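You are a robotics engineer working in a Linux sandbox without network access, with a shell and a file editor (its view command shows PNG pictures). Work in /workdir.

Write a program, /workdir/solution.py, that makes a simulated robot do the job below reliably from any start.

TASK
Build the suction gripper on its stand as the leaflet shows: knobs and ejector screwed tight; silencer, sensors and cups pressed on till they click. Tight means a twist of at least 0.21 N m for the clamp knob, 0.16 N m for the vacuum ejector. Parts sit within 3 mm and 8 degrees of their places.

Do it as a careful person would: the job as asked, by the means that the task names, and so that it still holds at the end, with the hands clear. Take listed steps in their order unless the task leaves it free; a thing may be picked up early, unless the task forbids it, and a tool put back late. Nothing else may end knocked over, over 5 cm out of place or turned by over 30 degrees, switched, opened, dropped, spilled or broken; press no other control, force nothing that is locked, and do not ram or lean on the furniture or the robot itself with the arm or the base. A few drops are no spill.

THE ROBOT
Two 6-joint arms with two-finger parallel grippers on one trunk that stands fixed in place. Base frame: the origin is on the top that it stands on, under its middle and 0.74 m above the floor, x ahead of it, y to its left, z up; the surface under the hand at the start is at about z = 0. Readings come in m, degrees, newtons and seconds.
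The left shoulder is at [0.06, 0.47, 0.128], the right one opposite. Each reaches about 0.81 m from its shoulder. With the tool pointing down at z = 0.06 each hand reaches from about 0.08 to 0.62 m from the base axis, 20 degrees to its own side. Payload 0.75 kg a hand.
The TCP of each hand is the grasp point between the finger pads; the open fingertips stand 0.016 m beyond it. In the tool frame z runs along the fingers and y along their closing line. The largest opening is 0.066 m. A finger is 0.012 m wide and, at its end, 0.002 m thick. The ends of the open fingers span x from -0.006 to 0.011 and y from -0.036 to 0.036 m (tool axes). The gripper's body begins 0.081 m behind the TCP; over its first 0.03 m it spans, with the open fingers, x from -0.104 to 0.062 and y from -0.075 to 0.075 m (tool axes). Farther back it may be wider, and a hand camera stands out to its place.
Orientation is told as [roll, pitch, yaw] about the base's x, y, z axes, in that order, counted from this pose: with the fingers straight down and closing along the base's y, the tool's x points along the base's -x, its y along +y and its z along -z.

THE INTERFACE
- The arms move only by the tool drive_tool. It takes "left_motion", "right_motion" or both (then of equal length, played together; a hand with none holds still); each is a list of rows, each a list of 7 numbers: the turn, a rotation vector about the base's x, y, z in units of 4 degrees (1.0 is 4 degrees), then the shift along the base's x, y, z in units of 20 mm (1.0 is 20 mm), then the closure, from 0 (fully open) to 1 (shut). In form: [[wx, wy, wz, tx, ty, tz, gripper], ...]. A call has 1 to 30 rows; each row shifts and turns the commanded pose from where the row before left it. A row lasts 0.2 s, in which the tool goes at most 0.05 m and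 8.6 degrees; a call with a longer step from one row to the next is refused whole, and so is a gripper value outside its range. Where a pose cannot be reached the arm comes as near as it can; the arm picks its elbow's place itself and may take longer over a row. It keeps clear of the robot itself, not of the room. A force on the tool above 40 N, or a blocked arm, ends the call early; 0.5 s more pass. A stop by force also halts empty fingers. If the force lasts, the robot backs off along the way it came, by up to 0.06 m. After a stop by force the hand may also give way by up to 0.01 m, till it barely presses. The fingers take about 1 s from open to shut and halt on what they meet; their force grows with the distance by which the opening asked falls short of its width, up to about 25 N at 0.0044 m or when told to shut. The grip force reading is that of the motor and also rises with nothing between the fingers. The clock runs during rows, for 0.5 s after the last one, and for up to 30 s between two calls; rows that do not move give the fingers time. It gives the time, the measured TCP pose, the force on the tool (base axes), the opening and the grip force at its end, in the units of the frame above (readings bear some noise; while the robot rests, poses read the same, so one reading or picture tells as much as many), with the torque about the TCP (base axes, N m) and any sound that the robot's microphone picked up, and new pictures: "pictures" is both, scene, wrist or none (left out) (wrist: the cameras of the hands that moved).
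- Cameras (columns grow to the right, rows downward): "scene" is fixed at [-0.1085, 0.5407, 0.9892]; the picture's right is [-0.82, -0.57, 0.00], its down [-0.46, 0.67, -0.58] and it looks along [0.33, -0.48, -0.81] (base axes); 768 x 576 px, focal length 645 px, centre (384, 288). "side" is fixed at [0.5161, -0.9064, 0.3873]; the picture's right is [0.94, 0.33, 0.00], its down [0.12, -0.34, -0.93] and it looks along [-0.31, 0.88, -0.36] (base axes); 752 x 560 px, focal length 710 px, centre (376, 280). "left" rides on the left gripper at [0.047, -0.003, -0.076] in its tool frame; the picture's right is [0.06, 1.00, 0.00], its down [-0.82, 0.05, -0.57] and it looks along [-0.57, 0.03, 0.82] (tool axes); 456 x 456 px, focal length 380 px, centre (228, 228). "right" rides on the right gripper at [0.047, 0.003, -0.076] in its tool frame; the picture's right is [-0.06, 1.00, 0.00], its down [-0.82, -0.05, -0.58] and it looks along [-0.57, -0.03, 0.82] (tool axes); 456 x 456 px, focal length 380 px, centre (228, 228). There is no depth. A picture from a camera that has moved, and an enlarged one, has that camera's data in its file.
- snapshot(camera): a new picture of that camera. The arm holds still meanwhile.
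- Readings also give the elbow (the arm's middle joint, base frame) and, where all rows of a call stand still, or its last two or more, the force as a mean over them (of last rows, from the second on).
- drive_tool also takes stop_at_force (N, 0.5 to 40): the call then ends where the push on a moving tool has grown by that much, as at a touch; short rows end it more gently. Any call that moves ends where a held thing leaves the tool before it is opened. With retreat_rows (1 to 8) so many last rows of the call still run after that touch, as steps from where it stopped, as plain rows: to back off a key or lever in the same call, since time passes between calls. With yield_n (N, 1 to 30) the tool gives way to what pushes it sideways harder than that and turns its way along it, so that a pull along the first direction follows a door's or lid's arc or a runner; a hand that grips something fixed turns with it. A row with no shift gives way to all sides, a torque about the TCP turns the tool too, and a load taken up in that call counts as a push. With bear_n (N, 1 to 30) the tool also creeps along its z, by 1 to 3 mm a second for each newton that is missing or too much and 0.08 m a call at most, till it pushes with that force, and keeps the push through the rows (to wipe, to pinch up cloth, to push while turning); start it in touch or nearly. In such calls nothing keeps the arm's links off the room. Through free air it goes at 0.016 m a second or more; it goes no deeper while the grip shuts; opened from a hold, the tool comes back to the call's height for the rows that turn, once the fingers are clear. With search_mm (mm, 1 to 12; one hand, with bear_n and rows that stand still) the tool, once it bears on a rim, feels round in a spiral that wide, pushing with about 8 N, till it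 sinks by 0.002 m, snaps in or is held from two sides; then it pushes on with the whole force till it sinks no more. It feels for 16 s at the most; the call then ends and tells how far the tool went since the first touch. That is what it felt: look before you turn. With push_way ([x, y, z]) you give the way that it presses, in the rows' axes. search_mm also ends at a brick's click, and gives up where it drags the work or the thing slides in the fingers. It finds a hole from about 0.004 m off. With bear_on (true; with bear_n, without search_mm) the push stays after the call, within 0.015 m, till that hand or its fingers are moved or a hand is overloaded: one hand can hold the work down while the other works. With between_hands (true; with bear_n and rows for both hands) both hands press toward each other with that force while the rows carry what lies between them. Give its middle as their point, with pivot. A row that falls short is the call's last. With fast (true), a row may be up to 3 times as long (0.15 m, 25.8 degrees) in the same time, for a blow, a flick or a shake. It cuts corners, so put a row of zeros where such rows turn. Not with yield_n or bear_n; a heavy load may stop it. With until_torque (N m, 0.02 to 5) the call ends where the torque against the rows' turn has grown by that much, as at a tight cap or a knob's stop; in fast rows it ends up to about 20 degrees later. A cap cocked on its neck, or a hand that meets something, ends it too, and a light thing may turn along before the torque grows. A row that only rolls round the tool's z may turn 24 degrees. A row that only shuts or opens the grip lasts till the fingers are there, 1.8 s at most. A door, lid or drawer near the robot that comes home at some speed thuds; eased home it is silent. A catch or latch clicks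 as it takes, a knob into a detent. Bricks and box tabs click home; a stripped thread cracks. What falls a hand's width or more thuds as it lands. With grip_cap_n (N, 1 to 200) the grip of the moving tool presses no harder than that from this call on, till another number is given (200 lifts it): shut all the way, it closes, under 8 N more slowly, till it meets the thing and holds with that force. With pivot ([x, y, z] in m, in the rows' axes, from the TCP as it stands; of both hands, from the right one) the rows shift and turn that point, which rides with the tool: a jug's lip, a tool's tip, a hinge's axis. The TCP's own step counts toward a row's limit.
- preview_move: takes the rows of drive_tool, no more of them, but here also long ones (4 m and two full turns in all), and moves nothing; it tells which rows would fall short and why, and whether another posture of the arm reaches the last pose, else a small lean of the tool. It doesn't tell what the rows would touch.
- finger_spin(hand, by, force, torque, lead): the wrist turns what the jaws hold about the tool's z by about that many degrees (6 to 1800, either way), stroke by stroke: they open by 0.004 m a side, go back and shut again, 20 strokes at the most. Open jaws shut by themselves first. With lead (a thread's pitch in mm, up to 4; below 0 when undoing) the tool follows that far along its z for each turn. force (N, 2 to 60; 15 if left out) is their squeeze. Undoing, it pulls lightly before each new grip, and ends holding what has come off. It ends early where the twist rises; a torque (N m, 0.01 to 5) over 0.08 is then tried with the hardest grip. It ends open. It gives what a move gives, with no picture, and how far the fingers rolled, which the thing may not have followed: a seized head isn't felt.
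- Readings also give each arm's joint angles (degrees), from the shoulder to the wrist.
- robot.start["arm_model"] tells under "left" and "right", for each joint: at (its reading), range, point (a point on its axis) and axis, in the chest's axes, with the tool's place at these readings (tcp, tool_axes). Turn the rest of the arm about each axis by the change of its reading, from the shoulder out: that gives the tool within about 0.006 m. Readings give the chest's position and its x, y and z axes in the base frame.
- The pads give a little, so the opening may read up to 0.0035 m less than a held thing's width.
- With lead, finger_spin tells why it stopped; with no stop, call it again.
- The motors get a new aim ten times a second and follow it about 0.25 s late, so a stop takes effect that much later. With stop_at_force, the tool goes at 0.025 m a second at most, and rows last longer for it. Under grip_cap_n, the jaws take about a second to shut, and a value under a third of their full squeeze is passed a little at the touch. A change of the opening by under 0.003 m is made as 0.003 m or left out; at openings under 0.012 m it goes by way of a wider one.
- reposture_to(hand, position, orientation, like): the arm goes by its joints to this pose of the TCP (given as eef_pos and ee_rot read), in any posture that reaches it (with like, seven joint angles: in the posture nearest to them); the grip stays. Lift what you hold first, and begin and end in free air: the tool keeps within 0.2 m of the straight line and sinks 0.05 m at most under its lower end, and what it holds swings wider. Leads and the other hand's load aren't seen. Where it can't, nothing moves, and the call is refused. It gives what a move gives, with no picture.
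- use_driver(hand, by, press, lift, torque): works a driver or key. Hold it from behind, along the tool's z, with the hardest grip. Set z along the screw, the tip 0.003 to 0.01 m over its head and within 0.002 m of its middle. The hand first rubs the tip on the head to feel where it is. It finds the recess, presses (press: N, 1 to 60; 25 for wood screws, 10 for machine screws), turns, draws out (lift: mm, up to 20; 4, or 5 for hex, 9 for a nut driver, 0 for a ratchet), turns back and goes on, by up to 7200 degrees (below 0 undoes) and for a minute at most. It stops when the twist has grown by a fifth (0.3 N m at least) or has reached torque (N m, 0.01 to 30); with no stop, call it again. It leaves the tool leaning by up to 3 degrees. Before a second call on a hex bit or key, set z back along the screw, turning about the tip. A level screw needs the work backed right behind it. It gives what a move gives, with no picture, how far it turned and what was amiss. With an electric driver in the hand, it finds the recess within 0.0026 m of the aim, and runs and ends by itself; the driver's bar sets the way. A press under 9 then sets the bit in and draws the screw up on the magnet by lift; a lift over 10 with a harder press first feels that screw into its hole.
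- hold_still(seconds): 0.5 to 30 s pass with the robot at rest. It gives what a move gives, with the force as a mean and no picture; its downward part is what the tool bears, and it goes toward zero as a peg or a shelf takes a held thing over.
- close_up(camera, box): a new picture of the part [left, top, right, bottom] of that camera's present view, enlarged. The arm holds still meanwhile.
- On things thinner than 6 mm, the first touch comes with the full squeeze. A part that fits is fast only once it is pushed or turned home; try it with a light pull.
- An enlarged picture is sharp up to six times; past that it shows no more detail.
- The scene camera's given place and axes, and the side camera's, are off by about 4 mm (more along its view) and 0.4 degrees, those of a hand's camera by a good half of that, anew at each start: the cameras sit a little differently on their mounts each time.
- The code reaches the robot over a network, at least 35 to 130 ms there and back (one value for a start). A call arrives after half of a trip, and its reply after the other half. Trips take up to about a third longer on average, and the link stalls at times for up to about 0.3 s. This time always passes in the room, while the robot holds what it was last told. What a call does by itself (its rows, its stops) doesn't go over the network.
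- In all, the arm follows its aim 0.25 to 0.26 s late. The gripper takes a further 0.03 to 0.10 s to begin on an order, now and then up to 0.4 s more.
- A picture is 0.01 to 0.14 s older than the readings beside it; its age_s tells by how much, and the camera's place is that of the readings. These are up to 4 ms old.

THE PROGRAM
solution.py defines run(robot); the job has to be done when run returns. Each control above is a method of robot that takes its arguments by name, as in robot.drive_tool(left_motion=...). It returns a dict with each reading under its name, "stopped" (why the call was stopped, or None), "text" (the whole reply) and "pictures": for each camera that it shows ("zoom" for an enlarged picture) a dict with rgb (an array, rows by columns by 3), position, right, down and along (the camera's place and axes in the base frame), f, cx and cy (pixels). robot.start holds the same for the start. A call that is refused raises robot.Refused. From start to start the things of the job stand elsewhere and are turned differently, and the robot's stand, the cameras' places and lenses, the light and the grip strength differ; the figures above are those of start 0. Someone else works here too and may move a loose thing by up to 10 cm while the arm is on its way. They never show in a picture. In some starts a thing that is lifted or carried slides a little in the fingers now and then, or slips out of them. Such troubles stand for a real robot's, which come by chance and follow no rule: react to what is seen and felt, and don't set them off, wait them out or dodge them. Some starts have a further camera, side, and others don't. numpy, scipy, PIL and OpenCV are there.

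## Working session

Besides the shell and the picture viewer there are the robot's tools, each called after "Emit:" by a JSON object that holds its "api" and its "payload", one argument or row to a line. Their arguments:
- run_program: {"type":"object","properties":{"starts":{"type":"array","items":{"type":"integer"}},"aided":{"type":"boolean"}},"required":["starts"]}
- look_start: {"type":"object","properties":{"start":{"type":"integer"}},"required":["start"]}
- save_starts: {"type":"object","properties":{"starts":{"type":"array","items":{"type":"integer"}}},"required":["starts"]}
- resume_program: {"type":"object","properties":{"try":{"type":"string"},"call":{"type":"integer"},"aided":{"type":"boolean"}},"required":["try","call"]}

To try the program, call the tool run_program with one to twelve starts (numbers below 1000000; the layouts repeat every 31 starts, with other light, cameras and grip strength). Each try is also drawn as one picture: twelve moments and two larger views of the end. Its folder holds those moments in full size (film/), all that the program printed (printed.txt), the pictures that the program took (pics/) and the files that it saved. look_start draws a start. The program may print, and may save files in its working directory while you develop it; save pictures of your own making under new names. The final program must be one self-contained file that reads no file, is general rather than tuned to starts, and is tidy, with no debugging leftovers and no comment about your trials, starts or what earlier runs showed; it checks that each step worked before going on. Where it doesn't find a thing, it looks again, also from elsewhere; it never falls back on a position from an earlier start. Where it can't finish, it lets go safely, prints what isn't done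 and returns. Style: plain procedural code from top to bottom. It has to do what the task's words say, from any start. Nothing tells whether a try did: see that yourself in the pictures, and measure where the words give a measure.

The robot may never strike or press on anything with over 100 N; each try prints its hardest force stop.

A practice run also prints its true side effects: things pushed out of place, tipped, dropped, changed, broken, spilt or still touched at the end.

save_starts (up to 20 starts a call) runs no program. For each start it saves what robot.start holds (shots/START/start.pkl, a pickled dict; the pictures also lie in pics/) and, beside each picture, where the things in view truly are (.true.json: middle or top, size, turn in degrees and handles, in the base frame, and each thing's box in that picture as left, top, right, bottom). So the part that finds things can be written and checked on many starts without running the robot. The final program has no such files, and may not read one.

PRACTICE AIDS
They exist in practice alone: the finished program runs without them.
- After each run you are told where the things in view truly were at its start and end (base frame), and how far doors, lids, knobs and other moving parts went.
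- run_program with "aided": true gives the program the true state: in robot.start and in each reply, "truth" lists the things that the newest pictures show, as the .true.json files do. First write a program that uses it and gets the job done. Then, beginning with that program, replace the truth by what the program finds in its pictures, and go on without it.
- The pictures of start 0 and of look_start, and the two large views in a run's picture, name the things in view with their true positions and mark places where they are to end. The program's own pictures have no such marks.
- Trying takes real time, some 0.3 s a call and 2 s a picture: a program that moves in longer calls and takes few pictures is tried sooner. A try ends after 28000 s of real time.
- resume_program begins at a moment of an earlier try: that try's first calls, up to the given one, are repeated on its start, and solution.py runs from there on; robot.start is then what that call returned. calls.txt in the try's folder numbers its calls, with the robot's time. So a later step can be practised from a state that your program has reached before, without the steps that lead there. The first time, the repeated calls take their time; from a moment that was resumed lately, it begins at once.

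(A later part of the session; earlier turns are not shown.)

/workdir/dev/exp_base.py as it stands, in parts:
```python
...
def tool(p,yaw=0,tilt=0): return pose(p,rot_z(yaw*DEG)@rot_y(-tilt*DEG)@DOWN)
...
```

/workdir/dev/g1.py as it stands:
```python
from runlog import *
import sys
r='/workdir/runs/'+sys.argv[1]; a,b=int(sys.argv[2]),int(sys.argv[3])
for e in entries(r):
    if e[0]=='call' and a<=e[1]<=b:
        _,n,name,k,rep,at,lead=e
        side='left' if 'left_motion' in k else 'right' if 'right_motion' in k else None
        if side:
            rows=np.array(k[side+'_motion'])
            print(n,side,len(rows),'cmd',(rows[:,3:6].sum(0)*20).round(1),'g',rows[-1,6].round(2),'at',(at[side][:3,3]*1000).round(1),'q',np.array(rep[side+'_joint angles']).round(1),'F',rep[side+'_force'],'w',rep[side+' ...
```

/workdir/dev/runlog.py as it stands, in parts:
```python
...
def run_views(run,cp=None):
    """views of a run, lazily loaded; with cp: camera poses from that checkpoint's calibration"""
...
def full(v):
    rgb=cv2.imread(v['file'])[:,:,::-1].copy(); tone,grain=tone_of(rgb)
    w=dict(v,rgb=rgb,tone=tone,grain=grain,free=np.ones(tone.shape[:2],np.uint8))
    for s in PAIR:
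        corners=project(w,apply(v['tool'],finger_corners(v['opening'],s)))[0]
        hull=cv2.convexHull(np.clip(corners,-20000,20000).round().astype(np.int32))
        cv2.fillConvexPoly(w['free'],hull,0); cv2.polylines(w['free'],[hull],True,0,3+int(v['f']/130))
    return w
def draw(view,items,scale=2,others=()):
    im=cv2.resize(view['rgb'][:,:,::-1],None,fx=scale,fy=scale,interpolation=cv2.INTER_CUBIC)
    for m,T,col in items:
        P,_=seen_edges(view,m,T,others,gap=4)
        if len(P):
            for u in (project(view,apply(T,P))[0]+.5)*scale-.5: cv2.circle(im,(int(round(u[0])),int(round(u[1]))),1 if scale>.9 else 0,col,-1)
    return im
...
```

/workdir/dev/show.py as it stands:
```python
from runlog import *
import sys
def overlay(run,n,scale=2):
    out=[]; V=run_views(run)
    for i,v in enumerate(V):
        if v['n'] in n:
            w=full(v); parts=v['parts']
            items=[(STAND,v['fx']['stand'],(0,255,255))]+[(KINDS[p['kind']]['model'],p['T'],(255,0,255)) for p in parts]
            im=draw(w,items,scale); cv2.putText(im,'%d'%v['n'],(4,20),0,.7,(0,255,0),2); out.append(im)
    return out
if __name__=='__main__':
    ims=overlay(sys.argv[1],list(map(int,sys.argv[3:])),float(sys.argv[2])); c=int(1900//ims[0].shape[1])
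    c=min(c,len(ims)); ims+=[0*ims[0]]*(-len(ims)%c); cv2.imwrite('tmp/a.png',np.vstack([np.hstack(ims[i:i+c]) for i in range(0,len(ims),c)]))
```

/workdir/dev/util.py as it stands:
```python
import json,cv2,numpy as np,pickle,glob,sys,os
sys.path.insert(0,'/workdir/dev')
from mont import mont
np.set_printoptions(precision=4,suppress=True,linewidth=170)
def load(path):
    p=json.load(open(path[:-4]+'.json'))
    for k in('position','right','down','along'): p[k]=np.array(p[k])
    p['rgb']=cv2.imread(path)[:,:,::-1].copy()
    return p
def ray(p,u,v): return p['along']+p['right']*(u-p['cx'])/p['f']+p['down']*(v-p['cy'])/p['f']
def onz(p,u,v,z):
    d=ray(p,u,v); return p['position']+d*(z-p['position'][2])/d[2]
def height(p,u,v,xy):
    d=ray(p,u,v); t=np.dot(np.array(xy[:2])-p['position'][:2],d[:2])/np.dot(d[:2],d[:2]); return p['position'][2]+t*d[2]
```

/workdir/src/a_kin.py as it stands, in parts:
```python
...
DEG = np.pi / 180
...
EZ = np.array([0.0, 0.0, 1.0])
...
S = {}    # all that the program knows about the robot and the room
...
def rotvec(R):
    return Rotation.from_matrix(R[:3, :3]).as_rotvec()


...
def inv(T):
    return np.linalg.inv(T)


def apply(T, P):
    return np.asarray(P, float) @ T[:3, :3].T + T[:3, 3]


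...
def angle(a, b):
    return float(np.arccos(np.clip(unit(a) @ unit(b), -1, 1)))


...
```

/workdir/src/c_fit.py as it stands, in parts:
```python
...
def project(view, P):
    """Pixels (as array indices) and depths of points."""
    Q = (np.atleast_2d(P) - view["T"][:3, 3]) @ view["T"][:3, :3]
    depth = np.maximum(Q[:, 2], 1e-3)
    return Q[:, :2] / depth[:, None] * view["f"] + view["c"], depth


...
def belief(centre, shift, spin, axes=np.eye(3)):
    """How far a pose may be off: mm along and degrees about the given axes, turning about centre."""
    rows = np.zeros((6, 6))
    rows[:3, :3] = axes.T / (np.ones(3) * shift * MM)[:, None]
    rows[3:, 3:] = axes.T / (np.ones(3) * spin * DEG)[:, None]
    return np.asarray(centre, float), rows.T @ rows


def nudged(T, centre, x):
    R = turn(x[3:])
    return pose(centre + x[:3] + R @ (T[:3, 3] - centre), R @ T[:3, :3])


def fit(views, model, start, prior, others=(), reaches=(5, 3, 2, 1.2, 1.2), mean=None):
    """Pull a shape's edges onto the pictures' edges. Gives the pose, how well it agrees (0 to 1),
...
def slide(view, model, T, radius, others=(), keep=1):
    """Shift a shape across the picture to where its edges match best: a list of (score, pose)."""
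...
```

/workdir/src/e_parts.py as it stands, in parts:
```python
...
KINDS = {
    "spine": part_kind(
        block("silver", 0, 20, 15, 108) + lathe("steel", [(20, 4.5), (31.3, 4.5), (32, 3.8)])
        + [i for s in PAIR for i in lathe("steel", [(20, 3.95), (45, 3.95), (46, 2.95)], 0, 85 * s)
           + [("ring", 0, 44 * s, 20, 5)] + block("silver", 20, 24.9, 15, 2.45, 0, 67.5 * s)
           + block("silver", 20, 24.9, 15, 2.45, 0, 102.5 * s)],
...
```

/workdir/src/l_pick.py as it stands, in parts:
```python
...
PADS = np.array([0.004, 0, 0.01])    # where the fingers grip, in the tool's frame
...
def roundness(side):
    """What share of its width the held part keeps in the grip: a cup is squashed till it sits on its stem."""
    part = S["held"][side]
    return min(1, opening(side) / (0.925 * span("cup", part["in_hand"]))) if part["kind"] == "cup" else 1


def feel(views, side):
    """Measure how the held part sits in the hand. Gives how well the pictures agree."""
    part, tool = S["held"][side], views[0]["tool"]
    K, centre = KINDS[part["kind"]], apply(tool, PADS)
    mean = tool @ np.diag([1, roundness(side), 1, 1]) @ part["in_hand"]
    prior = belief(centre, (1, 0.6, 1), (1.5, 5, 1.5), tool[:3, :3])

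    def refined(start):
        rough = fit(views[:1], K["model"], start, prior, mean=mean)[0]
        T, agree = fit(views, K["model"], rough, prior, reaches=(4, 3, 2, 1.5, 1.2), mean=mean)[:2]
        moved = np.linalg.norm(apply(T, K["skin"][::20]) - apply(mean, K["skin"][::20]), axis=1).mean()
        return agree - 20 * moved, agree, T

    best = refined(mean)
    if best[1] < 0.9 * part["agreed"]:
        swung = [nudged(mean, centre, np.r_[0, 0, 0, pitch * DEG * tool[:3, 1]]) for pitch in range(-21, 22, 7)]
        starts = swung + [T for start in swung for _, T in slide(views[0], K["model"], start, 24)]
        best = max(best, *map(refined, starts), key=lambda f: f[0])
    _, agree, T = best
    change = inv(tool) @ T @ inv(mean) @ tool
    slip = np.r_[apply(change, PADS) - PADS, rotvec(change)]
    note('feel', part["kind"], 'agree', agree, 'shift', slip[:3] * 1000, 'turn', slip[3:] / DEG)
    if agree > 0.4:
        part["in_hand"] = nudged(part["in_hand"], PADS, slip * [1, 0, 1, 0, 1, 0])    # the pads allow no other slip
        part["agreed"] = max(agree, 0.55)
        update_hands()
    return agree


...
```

```bash
cd /workdir && sed -n '360,376p;480,546p;617,660p' runs/034_start244/notes.txt | cut -c1-190; sed -n '560,586p;604,620p' runs/034_start232/notes.txt | cut -c1-170
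```

```text
 534  872.0 measure sensor 0.826 1.0 [-0.45, 0.3, -0.08] [-0.11, -0.01, -0.0]
 534  872.0 checkpoint
 534  872.0 === STEP 9 spring cpu 42.432 MB 121
 534  872.0 plan spring right 45 0.005 3.29 False
 537  882.1 examine spring [267.98, -241.17, 26.04] 0.483 merit 0.755 agree 0.433 0.473 moved [0.57, 1.08, -0.94]
 539  885.8 closer 0.754 [0.41, 0.1, 0.16] (np.float64(1.0), np.float64(0.96875))
 542  888.8 grasp miss [-0.03, -0.23, -0.11] [0.8, -0.8, 2.6]
 543  890.0 gripped 16.3 28.0 [-0.13, -0.39, -0.43]
 544  891.4 feel spring agree 0.76 shift [0.19, 0.04, -0.91] turn [0.05, -0.69, 0.06]
 547  903.1 feel spring agree 0.672 shift [1.09, 0.04, -0.49] turn [-0.35, 7.23, -0.29]
 547  903.1 seat 0.719 229 [1.6, -0.17, 0.0] [0.34, -0.11, -0.84]
 547  903.1 TROUBLE a straight move is out of reach
 547  903.1 checkpoint
 550  916.6 feel spring agree 0.694 shift [0.04, -0.04, -0.1] turn [0.16, 0.07, 0.12]
 553  919.8 down [0.39, -1.41, -1.77] [0.7, -2.2, 6.3]
 555  923.0 checkpoint
 555  923.0 plan spring left 0 0.009 1.19 False
 680 1092.9 plan cup right 45 0.009 4.88 False
 682 1097.6 examine cup [301.36, -193.35, 25.83] 0.107 merit 0.967 agree 0.935 0.931 moved [-0.92, -0.94, -0.06]
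 684 1100.7 closer 0.848 [0.16, 0.06, -0.14] (np.float64(0.5625), np.float64(1.0))
 690 1105.9 grasp miss [0.53, 0.09, 0.45] [2.9, 2.8, -2.9]
 691 1107.3 gripped 22.4 28.0 [0.4, -1.12, 0.44]
 692 1108.7 feel cup agree 0.963 shift [0.2, -0.35, 0.55] turn [0.78, 2.63, -0.75]
 694 1115.0 feel cup agree 0.985 shift [-0.22, -0.39, 0.54] turn [1.07, 1.79, -1.07]
 694 1115.0 seat 0.665 61 [0.02, 0.91, 0.0] [0.06, -0.0, 0.2]
 697 1117.8 feel cup agree 0.989 shift [0.04, -0.39, 0.07] turn [1.15, 0.47, -1.08]
 697 1117.8 seat 0.709 23 [0.0, 0.18, 0.0] [0.01, -0.0, 0.02]
 698 1118.7 at 4.0 [0.08, 0.5, 6.5] 0.097 0.5
 699 1119.6 lower 5.0 [0.69, 0.72, 5.59] [6.2, 14.2, 1.6]
 700 1120.7 lower 1.5 [0.05, -1.32, 6.69] [-1.6, -3.3, -2.6]
 701 1126.3 wobbled [0.76, -1.09, -1.82]
 703 1126.3 feel cup agree 0.305 shift [-0.28, -0.84, -0.12] turn [-0.62, -0.51, -0.03]
 703 1126.3 seat 0.634 14 [0.02, 0.74, 0.0] [0.03, -0.0, -0.08]
 703 1126.3 seen 0 1.324 -1.816 0.347 0.022
 706 1128.6 feel cup agree 0.295 shift [-0.29, -0.83, -0.09] turn [-0.63, -0.36, -0.03]
 706 1128.6 seat 0.61 26 [0.01, 0.54, 0.0] [0.03, -0.0, -0.04]
 707 1130.1 at 4.0 [0.56, 0.7, 13.06] 0.008 1.6
 708 1130.9 at 2.8 [-0.51, -0.28, 2.97] 0.793 1.0
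 709 1131.7 lower 1.5 [-0.51, -0.28, 3.07] [4.8, 11.0, 1.2]
 710 1132.7 lower 0.0 [-0.52, -0.43, 0.26] [6.3, 13.6, 0.5]
 712 1132.7 feel cup agree 0.323 shift [-0.28, -0.9, -0.03] turn [-0.63, -0.73, -0.08]
 712 1132.7 seat 0.607 15 [0.01, 0.35, 0.0] [0.03, -0.0, 0.05]
 712 1132.7 seen 1 1.095 0.261 0.866 0.022
 715 1135.0 feel cup agree 0.298 shift [-0.19, -0.87, -0.0] turn [-0.74, -0.66, 0.02]
 715 1135.0 seat 0.535 30 [0.01, 0.32, 0.0] [0.04, -0.0, 0.06]
 716 1136.9 at 4.0 [-1.75, 1.71, 11.78] 0.292 -0.4
 717 1137.7 at 2.8 [-0.56, -0.34, 3.76] 0.66 1.7
 718 1138.5 lower 1.5 [-0.48, -0.64, 3.76] [-1.7, -2.7, -1.5]
 719 1139.5 lower 0.0 [0.33, 0.69, 0.83] [5.8, 11.9, 1.7]
 721 1139.5 feel cup agree 0.307 shift [-0.29, -0.89, 0.01] turn [-0.57, -0.48, -0.12]
 721 1139.5 seat 0.486 28 [0.01, 0.22, 0.0] [0.02, -0.0, 0.05]
 721 1139.5 seen 2 1.409 0.827 0.194 0.022
 724 1141.7 feel cup agree 0.31 shift [-0.32, -0.89, -0.01] turn [-0.59, -0.78, -0.11]
 724 1141.7 seat 0.592 29 [0.01, 0.37, 0.0] [0.03, -0.0, 0.12]
 725 1143.4 at 4.0 [1.2, 0.04, 13.69] 0.264 -1.3
 726 1144.4 at 2.8 [0.36, -1.14, 7.33] 0.777 -2.4
 727 1145.3 lower 5.0 [1.48, -0.43, -0.78] [6.4, 13.4, 0.8]
 729 1145.3 feel cup agree 0.296 shift [-0.38, -0.89, -0.05] turn [-0.5, -0.93, -0.16]
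 729 1145.3 seat 0.584 18 [0.0, 0.19, 0.0] [0.02, -0.0, 0.04]
 729 1145.3 seen 3 2.009 -0.776 0.208 0.022
 732 1147.4 feel cup agree 0.308 shift [-0.34, -0.89, 0.0] turn [-0.52, -0.9, -0.15]
 732 1147.4 seat 0.508 37 [0.01, 0.29, 0.0] [0.02, -0.0, 0.09]
 733 1149.3 at 4.0 [-0.93, 1.86, 12.94] 0.156 1.5
 734 1150.1 at 2.8 [-0.55, 0.06, 1.19] 0.822 1.1
 735 1150.9 lower 0.0 [-0.42, 0.07, 0.9] [8.0, 15.2, -0.6]
 737 1150.9 feel cup agree 0.302 shift [-0.19, -0.83, -0.09] turn [-0.8, -0.47, 0.1]
 737 1150.9 seat 0.707 22 [0.01, 0.39, 0.0] [0.03, -0.0, 0.07]
 737 1150.9 seen 4 1.303 0.905 0.604 0.022
 740 1153.3 feel cup agree 0.258 shift [-0.36, -0.68, 0.03] turn [-0.29, -0.65, -0.2]
 740 1153.3 seat 0.512 34 [0.02, 0.61, 0.0] [0.05, -0.0, -0.02]
 741 1155.0 at 4.0 [-0.78, -0.31, 10.17] 0.107 0.7
 742 1155.8 at 2.8 [-0.59, -0.41, 10.17] 0.109 -0.9
 743 1156.6 at 2.0 [0.19, 0.14, 14.57] 0.359 -2.8
 744 1157.7 at 1.5 [0.54, -0.78, 4.58] 0.354 0.2
 745 1158.6 lower 1.5 [1.73, 0.02, -0.29] [4.4, 9.8, 3.1]
 747 1158.6 feel cup agree 0.255 shift [-0.11, -0.71, -0.26] turn [-0.78, -0.73, 0.19]
 747 1158.6 seat 0.549 26 [0.01, 0.39, 0.0] [0.01, -0.0, 0.03]
 747 1158.6 seen 5 2.58 -0.287 0.165 0.022
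 750 1162.4 measure cup 0.121 0.0 [-0.2, -0.56, 0.61] [1.09, 0.66, -0.0]
 752 1169.0 measure cup 0.089 0.0 [0.01, -0.61, 0.4] [-0.3, 0.36, 0.0]
 755 1177.6 measure cup 0.194 0.188 [0.14, -0.32, 2.35] [2.71, -1.37, 0.0]
 755 1177.6 GONE
 755 1177.6 checkpoint
 755 1177.6 plan cup right 45 0.009 5.01 False
 853 1319.8 plan cup right 30 0.009 3.78 False
 856 1329.0 examine cup [134.64, -80.11, 12.17] 61.141 merit 0.724 agree 0.942 0.935 moved [-2.3, -0.28, -3.31]
 858 1332.8 closer 0.538 [-0.66, 0.91, -0.35] (np.float64(0.5), np.float64(1.0))
 861 1335.8 grasp miss [0.1, 0.36, 0.36] [0.1, -4.2, 0.8]
 862 1337.2 gripped 22.2 28.5 [-0.26, -0.39, -0.13]
 863 1338.6 feel cup agree 0.538 shift [-2.11, 0.14, -0.03] turn [0.21, 7.72, -0.52]
 865 1343.8 feel cup agree 0.625 shift [0.38, 0.03, 0.81] turn [-0.01, 5.47, 0.46]
 865 1343.8 seat 0.862 41 [2.07, 0.22, -0.2] [-0.02, -0.14, 0.33]
 868 1346.5 feel cup agree 0.83 shift [0.62, -0.45, -0.82] turn [-0.53, 2.74, -0.0]
 868 1346.5 seat 0.923 97 [-0.14, 0.56, -0.31] [0.03, -0.17, 0.36]
 869 1347.5 at 4.0 [1.13, -0.56, 10.05] 0.305 -0.1
 870 1348.2 at 2.8 [-0.16, 1.59, 9.37] 0.495 1.6
 871 1349.0 at 2.0 [-0.54, -1.68, 9.69] 0.404 -2.6
 872 1349.8 at 1.5 [0.64, 0.49, 10.1] 0.192 1.6
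 873 1350.8 lower 5.0 [-0.5, 1.68, 4.3] [4.3, 10.3, 3.4]
 874 1351.8 lower 1.5 [-1.05, 1.45, 3.89] [4.8, 11.3, 3.6]
 875 1352.8 lower 0.0 [-2.08, 1.41, 1.82] [3.4, 12.9, 4.3]
 877 1352.8 feel cup agree 0.923 shift [0.46, -0.46, -0.57] turn [-0.61, 1.78, -0.02]
 877 1352.8 seat 0.766 147 [-0.28, -0.04, -0.38] [-0.03, -0.07, -0.02]
 877 1352.8 seen 0 1.66 2.495 2.135 0.033
 880 1356.0 measure cup 0.07 0.0 [-0.2, -0.29, -0.16] [0.83, -0.52, -0.0]
 882 1361.6 measure cup 0.144 0.0 [-0.13, 0.43, 1.25] [2.67, -1.97, 0.01]
 884 1364.1 measure cup 0.15 0.0 [-0.72, 0.49, 2.58] [3.15, 0.18, 0.0]
 884 1364.1 GONE
 884 1364.1 checkpoint
 884 1364.1 plan cup right 125 0.004 12.69 [0.14, -0.246, 0.017]
 886 1377.3 TROUBLE no hand can take the cup
 886 1377.3 checkpoint
 886 1377.3 checkpoint
 888 1389.9 plan cup left 30 0.009 4.37 False
 890 1397.1 examine cup [403.63, 157.18, 11.59] 59.388 merit 0.576 agree 0.96 0.954 moved [0.52, 0.6, -3.87]
 890 1397.1 plan cup left 30 0.004 9.94 [0.41, 0.26, 0.0]
 892 1401.3 examine cup [402.82, 156.66, 14.62] 78.179 merit 0.582 agree 0.855 0.382 moved [-0.81, -0.52, 3.03]
 894 1404.9 closer 0.957 [0.14, -0.22, -0.13] (np.float64(0.5), np.float64(1.0))
 897 1408.1 grasp miss [-0.4, -0.3, -0.65] [-4.0, 2.8, 2.3]
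 898 1409.3 gripped 22.7 28.0 [-1.34, 0.17, -1.19]
 899 1410.7 feel cup agree 0.643 shift [0.23, 0.51, 0.68] turn [0.23, -1.05, -0.18]
 901 1419.8 feel cup agree 0.812 shift [-0.14, 0.01, 0.57] turn [-0.07, -0.56, 0.11]
 904 1422.9 down [0.74, 0.07, 0.23] [-3.7, 2.2, 5.0]
 906 1425.9 plan cup left 0 0.009 1.19 False
 908 1430.2 examine cup [410.05, 259.34, 11.71] 0.321 merit 0.708 agree 0.922 0.922 moved [0.05, -0.66, -0.29]
 910 1433.1 closer 0.949 [-0.11, -0.02, 0.15] (np.float64(0.5625), np.float64(1.0))
 913 1436.3 grasp miss [0.64, -0.52, -0.39] [-0.3, 0.2, 2.4]
 914 1437.9 gripped 22.2 28.0 [0.31, -0.6, -0.8]
 809 1268.4 checkpoint
 809 1268.4 === STEP 15 cup cpu 72.057 MB 120
 809 1268.4 plan cup right 15 0.009 1.75 False
 812 1274.1 examine cup [280.17, -369.5, 12.14] 0.414 merit 0.749 agree 0.991 0.991 moved [-1.79, 2.33, 0.15]
 814 1277.1 closer 0.988 [-0.18, 0.1, -0.07] (np.float64(0.5), np.float64(1.0))
 821 1282.9 grasp miss [0.48, -0.39, -0.1] [-0.6, -0.4, -1.5]
 822 1284.2 gripped 22.3 27.3 [0.61, -1.19, -0.71]
 823 1285.6 feel cup agree 0.977 shift [-0.2, 0.02, 0.45] turn [-0.01, -0.31, -0.43]
 825 1290.4 feel cup agree 0.976 shift [-0.38, 0.04, 0.16] turn [0.03, -1.96, -0.58]
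 825 1290.4 seat 0.766 100 [0.0, -0.28, -0.04] [-0.18, -0.01, 0.08]
 828 1292.7 feel cup agree 0.962 shift [-0.09, 0.01, 0.12] turn [0.06, -0.56, -0.59]
 828 1292.7 seat 0.787 81 [-0.0, 0.34, 0.02] [-0.16, 0.01, 0.0]
 829 1293.7 at 4.0 [-1.18, -0.22, 11.65] 0.157 0.9
 830 1294.5 at 2.8 [-0.06, -0.61, 8.95] 0.08 2.5
 831 1295.3 at 2.0 [0.4, 0.1, 11.26] 0.194 -0.1
 832 1296.7 lower 5.0 [0.33, -0.03, 6.17] [4.7, 7.3, 1.7]
 833 1297.7 lower 1.5 [0.28, 0.19, 5.99] [6.4, 7.9, 4.2]
 834 1303.2 wobbled [4.23, -1.38, 6.21]
 837 1305.4 feel cup agree 0.949 shift [0.05, -0.06, -0.25] turn [0.06, -0.72, -0.51]
 837 1305.4 seat 0.907 77 [-0.0, 0.29, 0.01] [-0.15, 0.01, 0.2]
 838 1307.3 at 4.0 [-1.28, 0.99, 13.06] 0.121 1.7
 839 1308.0 at 2.8 [-1.01, 1.03, 11.46] 0.184 2.7
 840 1308.8 at 2.0 [-0.32, -0.51, 9.14] 0.482 2.3
 841 1309.8 lower 5.0 [0.52, -1.08, 6.24] [2.1, 3.5, 1.7]
 842 1310.7 lower 1.5 [0.7, -0.59, 3.07] [4.3, 5.6, 2.0]
 843 1311.7 lower 0.0 [0.18, -0.6, -0.13] [-6.1, -6.8, -1.7]
 845 1311.7 feel cup agree 0.951 shift [0.11, -0.02, -1.19] turn [0.53, 0.36, 0.18]
 870 1347.8 measure cup 0.848 1.0 [-0.96, 0.66, 0.8] [0.02, -0.29, -0.0]
 876 1354.5 touch left 12 [0.58, 0.95, -0.07] [1.0, -2.8, 1.3]
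 877 1356.3 press 12 [-0.56, 1.76, 7.9] [-0.23, 0.52, -0.5] 0
 878 1358.0 press 16 [2.87, -2.35, 13.69] [-0.5, 0.73, -0.9] 0
 879 1359.8 SOUND drive_tool heard snap
 879 1359.8 press 20 [3.1, -2.57, 16.48] [-0.85, 1.37, -1.78] 1
 880 1361.5 press 0 [0.36, -0.47, 0.14] [-0.03, 0.11, -0.89] 1
 883 1363.9 measure cup 0.877 1.0 [-0.84, 0.48, -0.31] [0.02, -0.23, -0.0]
 883 1363.9 checkpoint
 883 1363.9 === STEP 16 cup cpu 74.016 MB 120
 883 1363.9 plan cup right 0 0.009 1.74 False
 886 1374.1 examine cup [420.76, -25.03, 11.91] 0.668 merit 0.73 agree 0.951 0.951 moved [0.04, -0.18, 0.07]
 888 1377.1 closer 0.924 [0.24, -0.0, -0.11] (np.float64(0.5625), np.float64(1.0))
 895 1383.1 grasp miss [-1.58, 0.1, 0.56] [0.9, 2.2, -4.3]
 896 1384.5 gripped 22.3 26.8 [-1.98, 0.4, -1.04]
 897 1385.8 feel cup agree 0.882 shift [0.21, -0.11, 0.29] turn [0.29, 0.19, -0.84]
 899 1389.7 feel cup agree 0.856 shift [0.2, -0.17, -0.35] turn [0.82, 0.14, -1.17]
```

```bash
cd /workdir && python3 dev/show.py runs/034_start244 0.7 697 703 712 750 868 877 879 880 && cd dev && python3 g1.py ../runs/034_start244 874 881 2>&1 | cut -c1-220 | tail -30
```

```text
874 right 2 cmd [ 0.7 -1.3  0.8] g 1.0 at [324.2  22.8 127.9] q [ 66.3  43.1   0.   43.2  -9.6  89.2 -97.5] F [4.8, 11.3, 3.6] w 0.0328 [ 0.9 -0.4  1.  -1.  -1.   1. ]  
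875 right 2 cmd [ 1.  -1.3 -4.3] g 1.0 at [322.9  22.6 125.8] q [ 66.5  42.4   0.   44.9  -9.8  87.8 -97.3] F [3.4, 12.9, 4.3] w 0.0328 [-0.4 -1.   1.  -1.  -1.   1. ]  
878 right 2 cmd [-1.4  1.5 -4.5] g 0.3 at [325.6  21.3 125.4] q [ 66.2  42.4   0.   45.1  -9.8  87.6 -97.3] F [2.2, 4.0, 1.1] w 0.0458 [0. 0. 0. 0. 0. 0.]  
879 right 6 cmd [-11.9   2.2  43.4] g 0.3 at [314.2  23.  170.6] q [ 67.4  43.9   0.   33.6 -10.2  97.9 -98.7] F [-2.5, -6.2, -1.5] w 0.0458 [0. 0. 0. 0. 0. 0.]  
881 right 24 cmd [-15.8 -18.4  32.6] g 0.0 at [299.3   7.9 189.8] q [67.4 27.1  0.  59.8 -7.9 78.8 48. ] F [2.5, 7.7, 0.7] w 0.0658 [ 1.  1. -1. -1.  1. -1.]  
```

View /workdir/tmp/a.png

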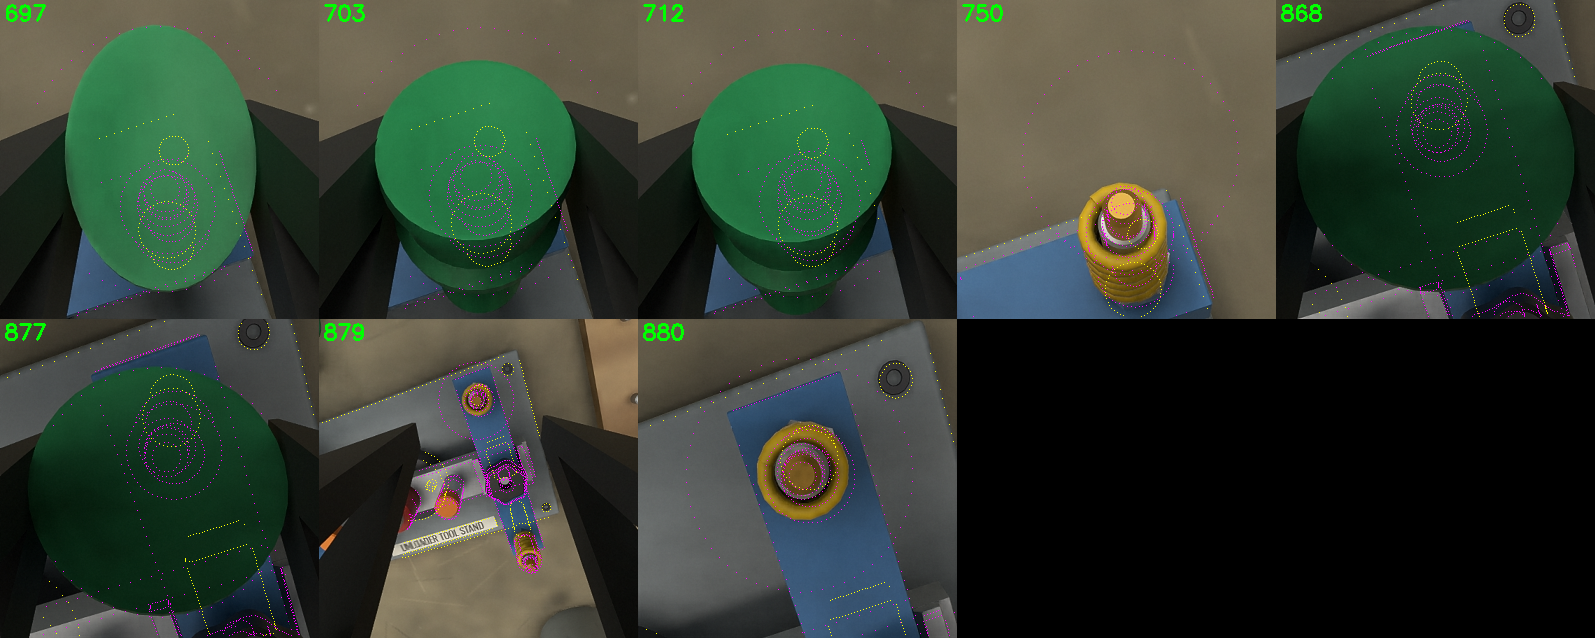

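```bash
cd /workdir/dev && cat > fl.py <<'EOF'
from runlog import *
import sys
def note(*a): pass
run=sys.argv[1]; vs=run_views(run); ims=[]
for n in map(int,sys.argv[2:]):
    v=[v for v in vs if v['n']==n][-1]; w=full(v); side=v['side']
    part=min([p for p in v['parts'] if 'in_hand' in p],key=lambda p:np.linalg.norm(p['T'][:3,3]-v['tool'][:3,3]))
    S['held']={side:part}; S['reply']={side+'_grip_width':v['opening']}
    K=KINDS[part['kind']]; tool=v['tool']; centre=apply(tool,PADS)
    mean=tool@np.diag([1,roundness(side),1,1])@part['in_hand']
    out=[]
    for pitch in range(-60,61,10):
        st=nudged(mean,centre,np.r_[0,0,0,pitch*DEG*tool[:3,1]])
        best=None
        for s0 in [st]+[T for _,T in slide(w,K['model'],st,40)]:
            T,a=fit([w],K['model'],s0,belief(centre,(3,.6,3),(1.5,4,1.5),tool[:3,:3]),reaches=(6,4,3,2,1.5,1.2),mean=st)[:2]
            if best is None or a>best[0]: best=(a,T)
        ch=inv(tool)@best[1]@inv(mean)@tool
        out.append((round(best[0],2),round(rotvec(ch)[1]/DEG),((apply(ch,PADS)-PADS)*1000).round(1).tolist(),best[1]))
    out.sort(key=lambda o:-o[0])
    print(n,part['kind'],round(v['opening']*1000,1),'lean',round(angle(part['in_hand'][:3,2],-EZ)/DEG),[o[:3] for o in out[:4]])
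    ims.append(cv2.resize(draw(w,[(K['model'],mean,(0,0,255)),(K['model'],out[0][3],(255,255,255))],1),(400,400)))
while len(ims)%4: ims.append(ims[0]*0)
cv2.imwrite('/workdir/tmp/a.png',np.vstack([np.hstack(ims[i:i+4]) for i in range(0,len(ims),4)]))
EOF
python3 fl.py ../runs/034_start244 702 703 858 863 864 865 868 877
```

```text
702 cup 22.0 lean 40 [(np.float64(0.79), -37, [0.3, -0.8, -4.6]), (np.float64(0.79), -37, [0.2, -0.8, -4.5]), (np.float64(0.53), -20, [-3.3, -0.6, -0.9]), (np.float64(0.43), 30, [-1.9, 0.1, -0.1])]
703 cup 22.0 lean 40 [(np.float64(0.67), -37, [0.4, -0.7, -4.7]), (np.float64(0.61), -37, [0.3, -0.8, -4.6]), (np.float64(0.37), -21, [-3.1, -0.7, -1.3]), (np.float64(0.34), 29, [1.4, -1.1, -0.2])]
858 cup 49.1 lean 125 [(np.float64(0.22), 62, [-0.0, -0.2, 0.3]), (np.float64(0.21), -58, [3.3, -1.1, -1.4]), (np.float64(0.18), -35, [-0.7, -1.2, -4.8]), (np.float64(0.17), -40, [-0.6, -1.2, -3.2])]
863 cup 22.2 lean 30 [(np.float64(0.98), -13, [-3.9, -0.2, 1.4]), (np.float64(0.92), -18, [-3.3, -0.2, -0.5]), (np.float64(0.9), 13, [-2.4, -0.3, 3.0]), (np.float64(0.9), 19, [-0.7, -0.3, 0.8])]
864 cup 22.2 lean 22 [(np.float64(0.96), -21, [-1.8, -0.2, 1.8]), (np.float64(0.9), -12, [-2.0, -0.3, 3.3]), (np.float64(0.89), 1, [-0.8, -0.3, 2.9]), (np.float64(0.83), -27, [-1.1, -0.2, -0.5])]
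865 cup 22.2 lean 22 [(np.float64(0.91), -19, [-1.8, -0.2, 1.8]), (np.float64(0.85), -15, [-1.9, -0.2, 2.8]), (np.float64(0.73), 8, [0.7, -0.1, 0.8]), (np.float64(0.59), -26, [-0.9, -0.3, -0.9])]
868 cup 32.6 lean 17 [(np.float64(0.86), 4, [0.9, -0.4, -1.2]), (np.float64(0.77), 8, [1.9, -0.5, -2.7]), (np.float64(0.61), -28, [-1.5, -0.3, -0.6]), (np.float64(0.57), -22, [-1.8, -0.3, 0.9])]
877 cup 32.8 lean 14 [(np.float64(0.91), 2, [0.6, -0.5, -0.9]), (np.float64(0.8), 5, [1.4, -0.5, -1.7]), (np.float64(0.66), -30, [-2.4, -0.3, -0.1]), (np.float64(0.6), -34, [-1.4, -0.5, -2.3])]
```

View /workdir/tmp/a.png

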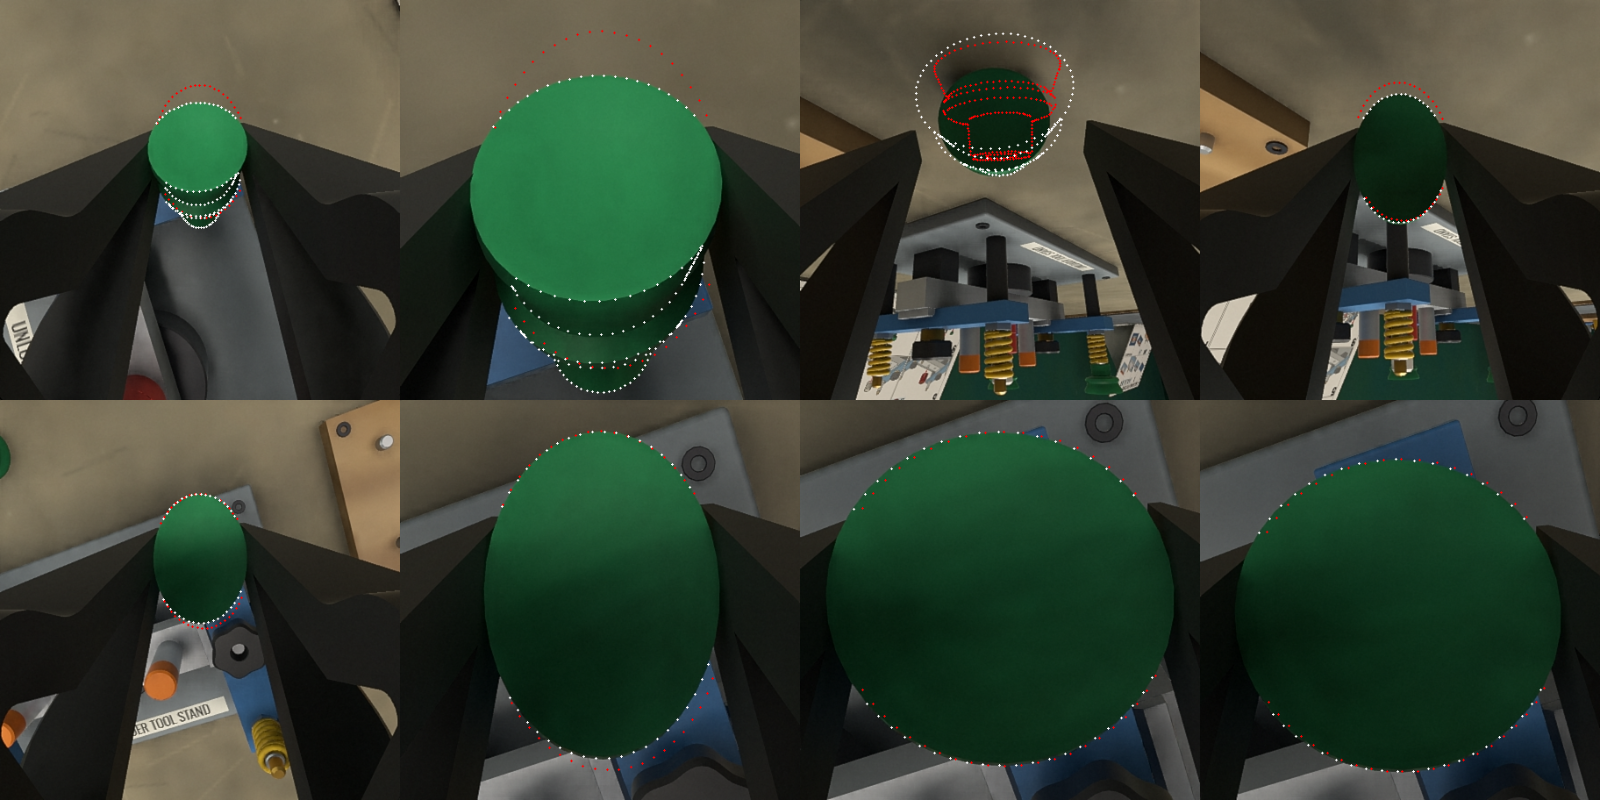

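```bash
cd /workdir && python3 - <<'EOF'
def sub(path, a, b):
    s = open(path).read(); assert s.count(a) == 1, (path, a[:40], s.count(a)); open(path, 'w').write(s.replace(a, b))
f='src/l_pick.py'
s=open(f).read()
i=s.index('    prior = belief(centre, (1, 0.6, 1)'); j=s.index('    _, agree, T = best')
s=s[:i]+'''
    def swung(pitches):
        return [nudged(mean, centre, np.r_[0, 0, 0, pitch * DEG * tool[:3, 1]]) for pitch in pitches]

    def slid(start):
        return [start] + [T for _, T in slide(views[0], K["model"], start, 24)]

    def refined(start, about=mean, play=1):
        prior = belief(centre, (play, 0.6, play), (1.5, 5, 1.5), tool[:3, :3])
        rough = fit(views[:1], K["model"], start, prior, mean=about)[0]
        T, agree = fit(views, K["model"], rough, prior, reaches=(4, 3, 2, 1.5, 1.2), mean=about)[:2]
        moved = np.linalg.norm(apply(T, K["skin"][::20]) - apply(mean, K["skin"][::20]), axis=1).mean()
        return agree - 20 * moved - 0.1 * (play > 1), agree, T

    fits = [refined(mean)]
    if fits[0][1] < 0.9 * part["agreed"]:
        fits += [refined(start) for about in swung(range(-21, 22, 7)) for start in slid(about)]
    if max(f[1] for f in fits) < 0.8 * part["agreed"] and not K["spins"]:
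        fits += [refined(start, about, 3) for about in swung(range(-60, 61, 10)) for start in slid(about)]
    _, agree, T = max(fits, key=lambda f: f[0])
'''+s[j+len('    _, agree, T = best\n'):]
open(f,'w').write(s)
EOF
sed -n '/^def feel/,/^def close_on/p' src/l_pick.py
cd dev && cat > fl2.py <<'EOF'
from runlog import *
import sys,re,copy
LAST=[None]
def note(*a): LAST[0]=a
def update_hands(): pass
ims=[]; tot=0; wide=0
for run in sorted(sum([glob.glob('/workdir/runs/%s*'%a) for a in sys.argv[1:]],[])):
    vs=run_views(run)
    for l in open(run+'/notes.txt'):
        m=re.match(r' *(\d+) +[\d.]+ feel (.+) agree ([\d.]+) shift (\[.*\]) turn (\[.*\])',l)
        if not m: continue
        n,kind,agree=int(m[1]),m[2],float(m[3]); tot+=1
        if agree>0.8 or KINDS[kind]['spins']: continue
        c=[v for v in vs if v['n']==n]
        if not c: continue
        v=c[-1]; use=[v]
        if v['f']>460: use=[[u for u in vs if u['n']<n][-1],v]
        side=v['side']
        part=copy.deepcopy(min([p for p in v['parts'] if 'in_hand' in p and p['kind']==kind],key=lambda p:np.linalg.norm((v['tool']@p['in_hand']-p['T'])[:3,3])))
        if agree>0.8*part['agreed']: continue
        wide+=1
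        S['held']={side:part}; S['reply']={side+'_grip_width':v['opening']}
        ws=[full(u) for u in use]; old=part['in_hand'].copy(); agreed=part['agreed']
        t=time.time(); a=feel(ws,side); slip,tn=LAST[0][5],LAST[0][7]
        if abs(a-agree)>0.04:
            print(run[-3:],n,kind,'agreed %.2f old %.2f new %.2f'%(agreed,agree,a),'old',m[4],json.loads(m[5])[1],'new',slip.round(1),tn[1].round(1),'%.1fs'%(time.time()-t))
            Q=v['tool']@np.diag([1,roundness(side),1,1])
            im=draw(ws[-1],[(KINDS[kind]['model'],Q@old,(0,0,255)),(KINDS[kind]['model'],Q@part['in_hand'],(255,255,255))],1)
            if len(ws)==1:
                u,w_=project(ws[-1],apply(v['tool'],PADS))[0][0].astype(int); im=im[max(w_-100,0):w_+100,u-100:u+100]
            im=cv2.resize(im,(320,320)); cv2.putText(im,'%s %d'%(run[-3:],n),(2,14),0,.5,(0,255,255),1); ims.append(im)
print(tot,'feels',wide,'wide')
while len(ims)%5: ims.append(ims[0]*0)
cv2.imwrite('/workdir/tmp/a.png',np.vstack([np.hstack(ims[i:i+5]) for i in range(0,len(ims),5)]))
EOF
python3 fl2.py 031 034
```

```text
def feel(views, side):
    """Measure how the held part sits in the hand. Gives how well the pictures agree."""
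    part, tool = S["held"][side], views[0]["tool"]
    K, centre = KINDS[part["kind"]], apply(tool, PADS)
    mean = tool @ np.diag([1, roundness(side), 1, 1]) @ part["in_hand"]

    def swung(pitches):
        return [nudged(mean, centre, np.r_[0, 0, 0, pitch * DEG * tool[:3, 1]]) for pitch in pitches]

    def slid(start):
        return [start] + [T for _, T in slide(views[0], K["model"], start, 24)]

    def refined(start, about=mean, play=1):
        prior = belief(centre, (play, 0.6, play), (1.5, 5, 1.5), tool[:3, :3])
        rough = fit(views[:1], K["model"], start, prior, mean=about)[0]
        T, agree = fit(views, K["model"], rough, prior, reaches=(4, 3, 2, 1.5, 1.2), mean=about)[:2]
        moved = np.linalg.norm(apply(T, K["skin"][::20]) - apply(mean, K["skin"][::20]), axis=1).mean()
        return agree - 20 * moved - 0.1 * (play > 1), agree, T

    fits = [refined(mean)]
    if fits[0][1] < 0.9 * part["agreed"]:
        fits += [refined(start) for about in swung(range(-21, 22, 7)) for start in slid(about)]
    if max(f[1] for f in fits) < 0.8 * part["agreed"] and not K["spins"]:
        fits += [refined(start, about, 3) for about in swung(range(-60, 61, 10)) for start in slid(about)]
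    _, agree, T = max(fits, key=lambda f: f[0])
    change = inv(tool) @ T @ inv(mean) @ tool
    slip = np.r_[apply(change, PADS) - PADS, rotvec(change)]
    note('feel', part["kind"], 'agree', agree, 'shift', slip[:3] * 1000, 'turn', slip[3:] / DEG)
    if agree > 0.4:
        part["in_hand"] = nudged(part["in_hand"], PADS, slip * [1, 0, 1, 0, 1, 0])    # the pads allow no other slip
        part["agreed"] = max(agree, 0.55)
        update_hands()
    return agree


def close_on(side, part, in_hand, width):Traceback (most recent call last):
  File "/workdir/dev/fl2.py", line 24, in <module>
    t=time.time(); a=feel(ws,side); slip,tn=LAST[0][5],LAST[0][7]
                     ~~~~^^^^^^^^^
  File "<string>", line 89, in feel
NameError: name 'note' is not defined. Did you mean: 'None'?
```

View /workdir/tmp/a.png

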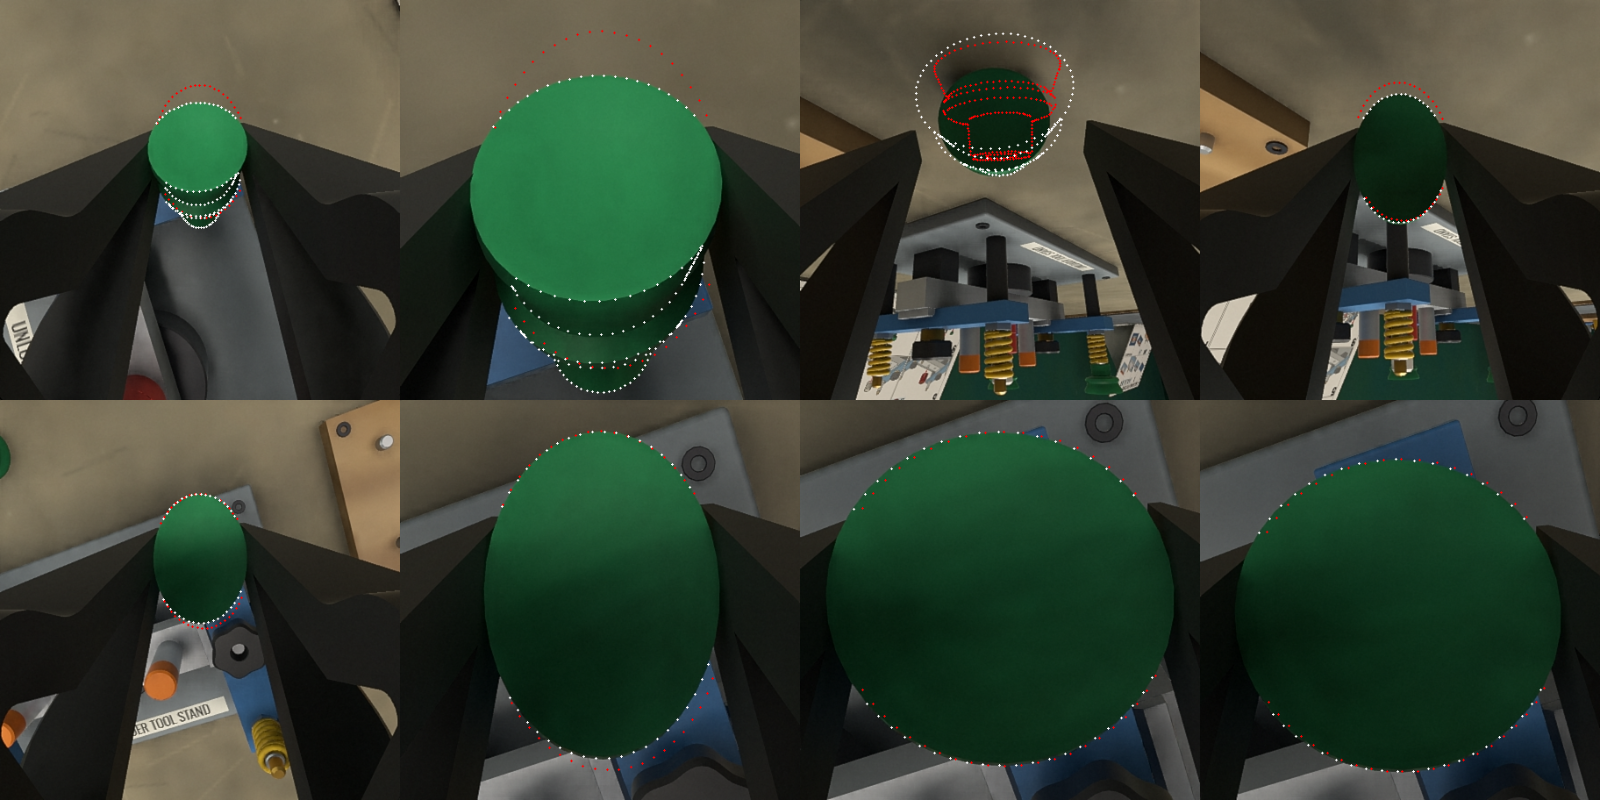

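```bash
cd /workdir/dev && sed -i 's/^ims=\[\]; tot=0; wide=0/import runlog; runlog.note=note; runlog.update_hands=update_hands\nims=[]; tot=0; wide=0/' fl2.py && python3 fl2.py 031 034
```

```text
188 715 cup agreed 0.80 old 0.22 new 0.90 old [0.24, -0.0, 0.31] -0.33 new [ 3.6  0.  -3. ] 8.3 0.4s
188 718 cup agreed 0.80 old 0.18 new 0.79 old [0.23, 0.05, 0.27] -0.43 new [ 3.6  0.1 -3.1] 8.1 0.5s
188 721 cup agreed 0.80 old 0.18 new 0.80 old [0.23, 0.05, 0.24] -0.47 new [ 3.6  0.1 -3.1] 8.3 0.5s
198 418 silencer agreed 0.80 old 0.63 new 0.79 old [-0.19, -0.39, -0.16] -0.04 new [-1.  -0.3  1.5] -20.0 0.3s
201 1032 cup agreed 0.86 old 0.64 new 0.84 old [-0.81, -0.57, -1.68] -8.77 new [ 0.2 -0.  -5. ] 0.5 0.5s
207 752 cup agreed 0.80 old 0.31 new 0.57 old [-0.22, -0.07, -0.13] 1.78 new [-0.3 -0.1 -0.2] -0.5 0.4s
207 754 cup agreed 0.80 old 0.33 new 0.54 old [0.37, 0.26, 0.3] 13.63 new [-0.7 -0.3  0.4] -6.4 0.5s
207 757 cup agreed 0.80 old 0.34 new 0.52 old [-0.52, 0.3, 0.14] -0.48 new [-0.4 -0.3  0. ] -0.2 0.5s
207 764 cup agreed 0.80 old 0.36 new 0.52 old [-0.27, 0.06, -0.13] 0.6 new [-0.2 -0.2 -0.1] 0.5 0.5s
211 690 cup agreed 0.97 old 0.22 new 0.97 old [0.32, 0.24, 0.07] 1.55 new [ 0.5 -0.2 -0.4] 1.5 0.0s
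211 697 cup agreed 0.97 old 0.23 new 0.97 old [0.21, -0.03, 0.1] 1.74 new [ 0.4 -0.2 -0.4] 1.5 0.0s
211 706 cup agreed 0.97 old 0.31 new 0.95 old [0.05, 0.55, 0.14] 1.43 new [ 0.3 -0.1 -0.2] 1.9 0.0s
211 716 cup agreed 0.97 old 0.32 new 0.96 old [0.22, -0.19, 0.08] 2.32 new [ 0.2 -0.1 -0.1] 1.7 0.0s
231 752 cup agreed 0.98 old 0.67 new 0.84 old [-0.31, 0.03, -0.16] -4.48 new [ 0.   0.2 -1.8] -8.5 0.5s
244 703 cup agreed 0.99 old 0.30 new 0.72 old [-0.28, -0.84, -0.12] -0.51 new [ 0.4 -0.7 -4.8] -37.5 0.5s
244 706 cup agreed 0.99 old 0.29 new 0.71 old [-0.29, -0.83, -0.09] -0.36 new [ 0.4 -0.7 -4.8] -37.5 0.5s
244 712 cup agreed 0.99 old 0.32 new 0.73 old [-0.28, -0.9, -0.03] -0.73 new [ 0.4 -0.7 -4.7] -37.4 0.5s
244 715 cup agreed 0.99 old 0.30 new 0.69 old [-0.19, -0.87, -0.0] -0.66 new [ 0.5 -0.8 -4.7] -37.4 0.5s
244 721 cup agreed 0.99 old 0.31 new 0.73 old [-0.29, -0.89, 0.01] -0.48 new [ 0.4 -0.7 -4.7] -37.7 0.5s
244 724 cup agreed 0.99 old 0.31 new 0.72 old [-0.32, -0.89, -0.01] -0.78 new [ 0.4 -0.8 -4.7] -37.7 0.5s
244 729 cup agreed 0.99 old 0.30 new 0.73 old [-0.38, -0.89, -0.05] -0.93 new [ 0.4 -0.7 -4.8] -38.0 0.5s
244 732 cup agreed 0.99 old 0.31 new 0.72 old [-0.34, -0.89, 0.0] -0.9 new [ 0.4 -0.8 -4.8] -38.0 0.5s
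244 737 cup agreed 0.99 old 0.30 new 0.72 old [-0.19, -0.83, -0.09] -0.47 new [ 0.3 -0.8 -4.6] -38.0 0.5s
244 740 cup agreed 0.99 old 0.26 new 0.69 old [-0.36, -0.68, 0.03] -0.65 new [ 0.3 -0.5 -4.7] -37.9 0.5s
244 747 cup agreed 0.99 old 0.26 new 0.74 old [-0.11, -0.71, -0.26] -0.73 new [ 0.4 -0.7 -5.1] -40.3 0.5s
244 863 cup agreed 0.80 old 0.54 new 0.98 old [-2.11, 0.14, -0.03] 7.72 new [-3.8 -0.2  1.2] -13.4 0.4s
2095 feels 120 wide
```

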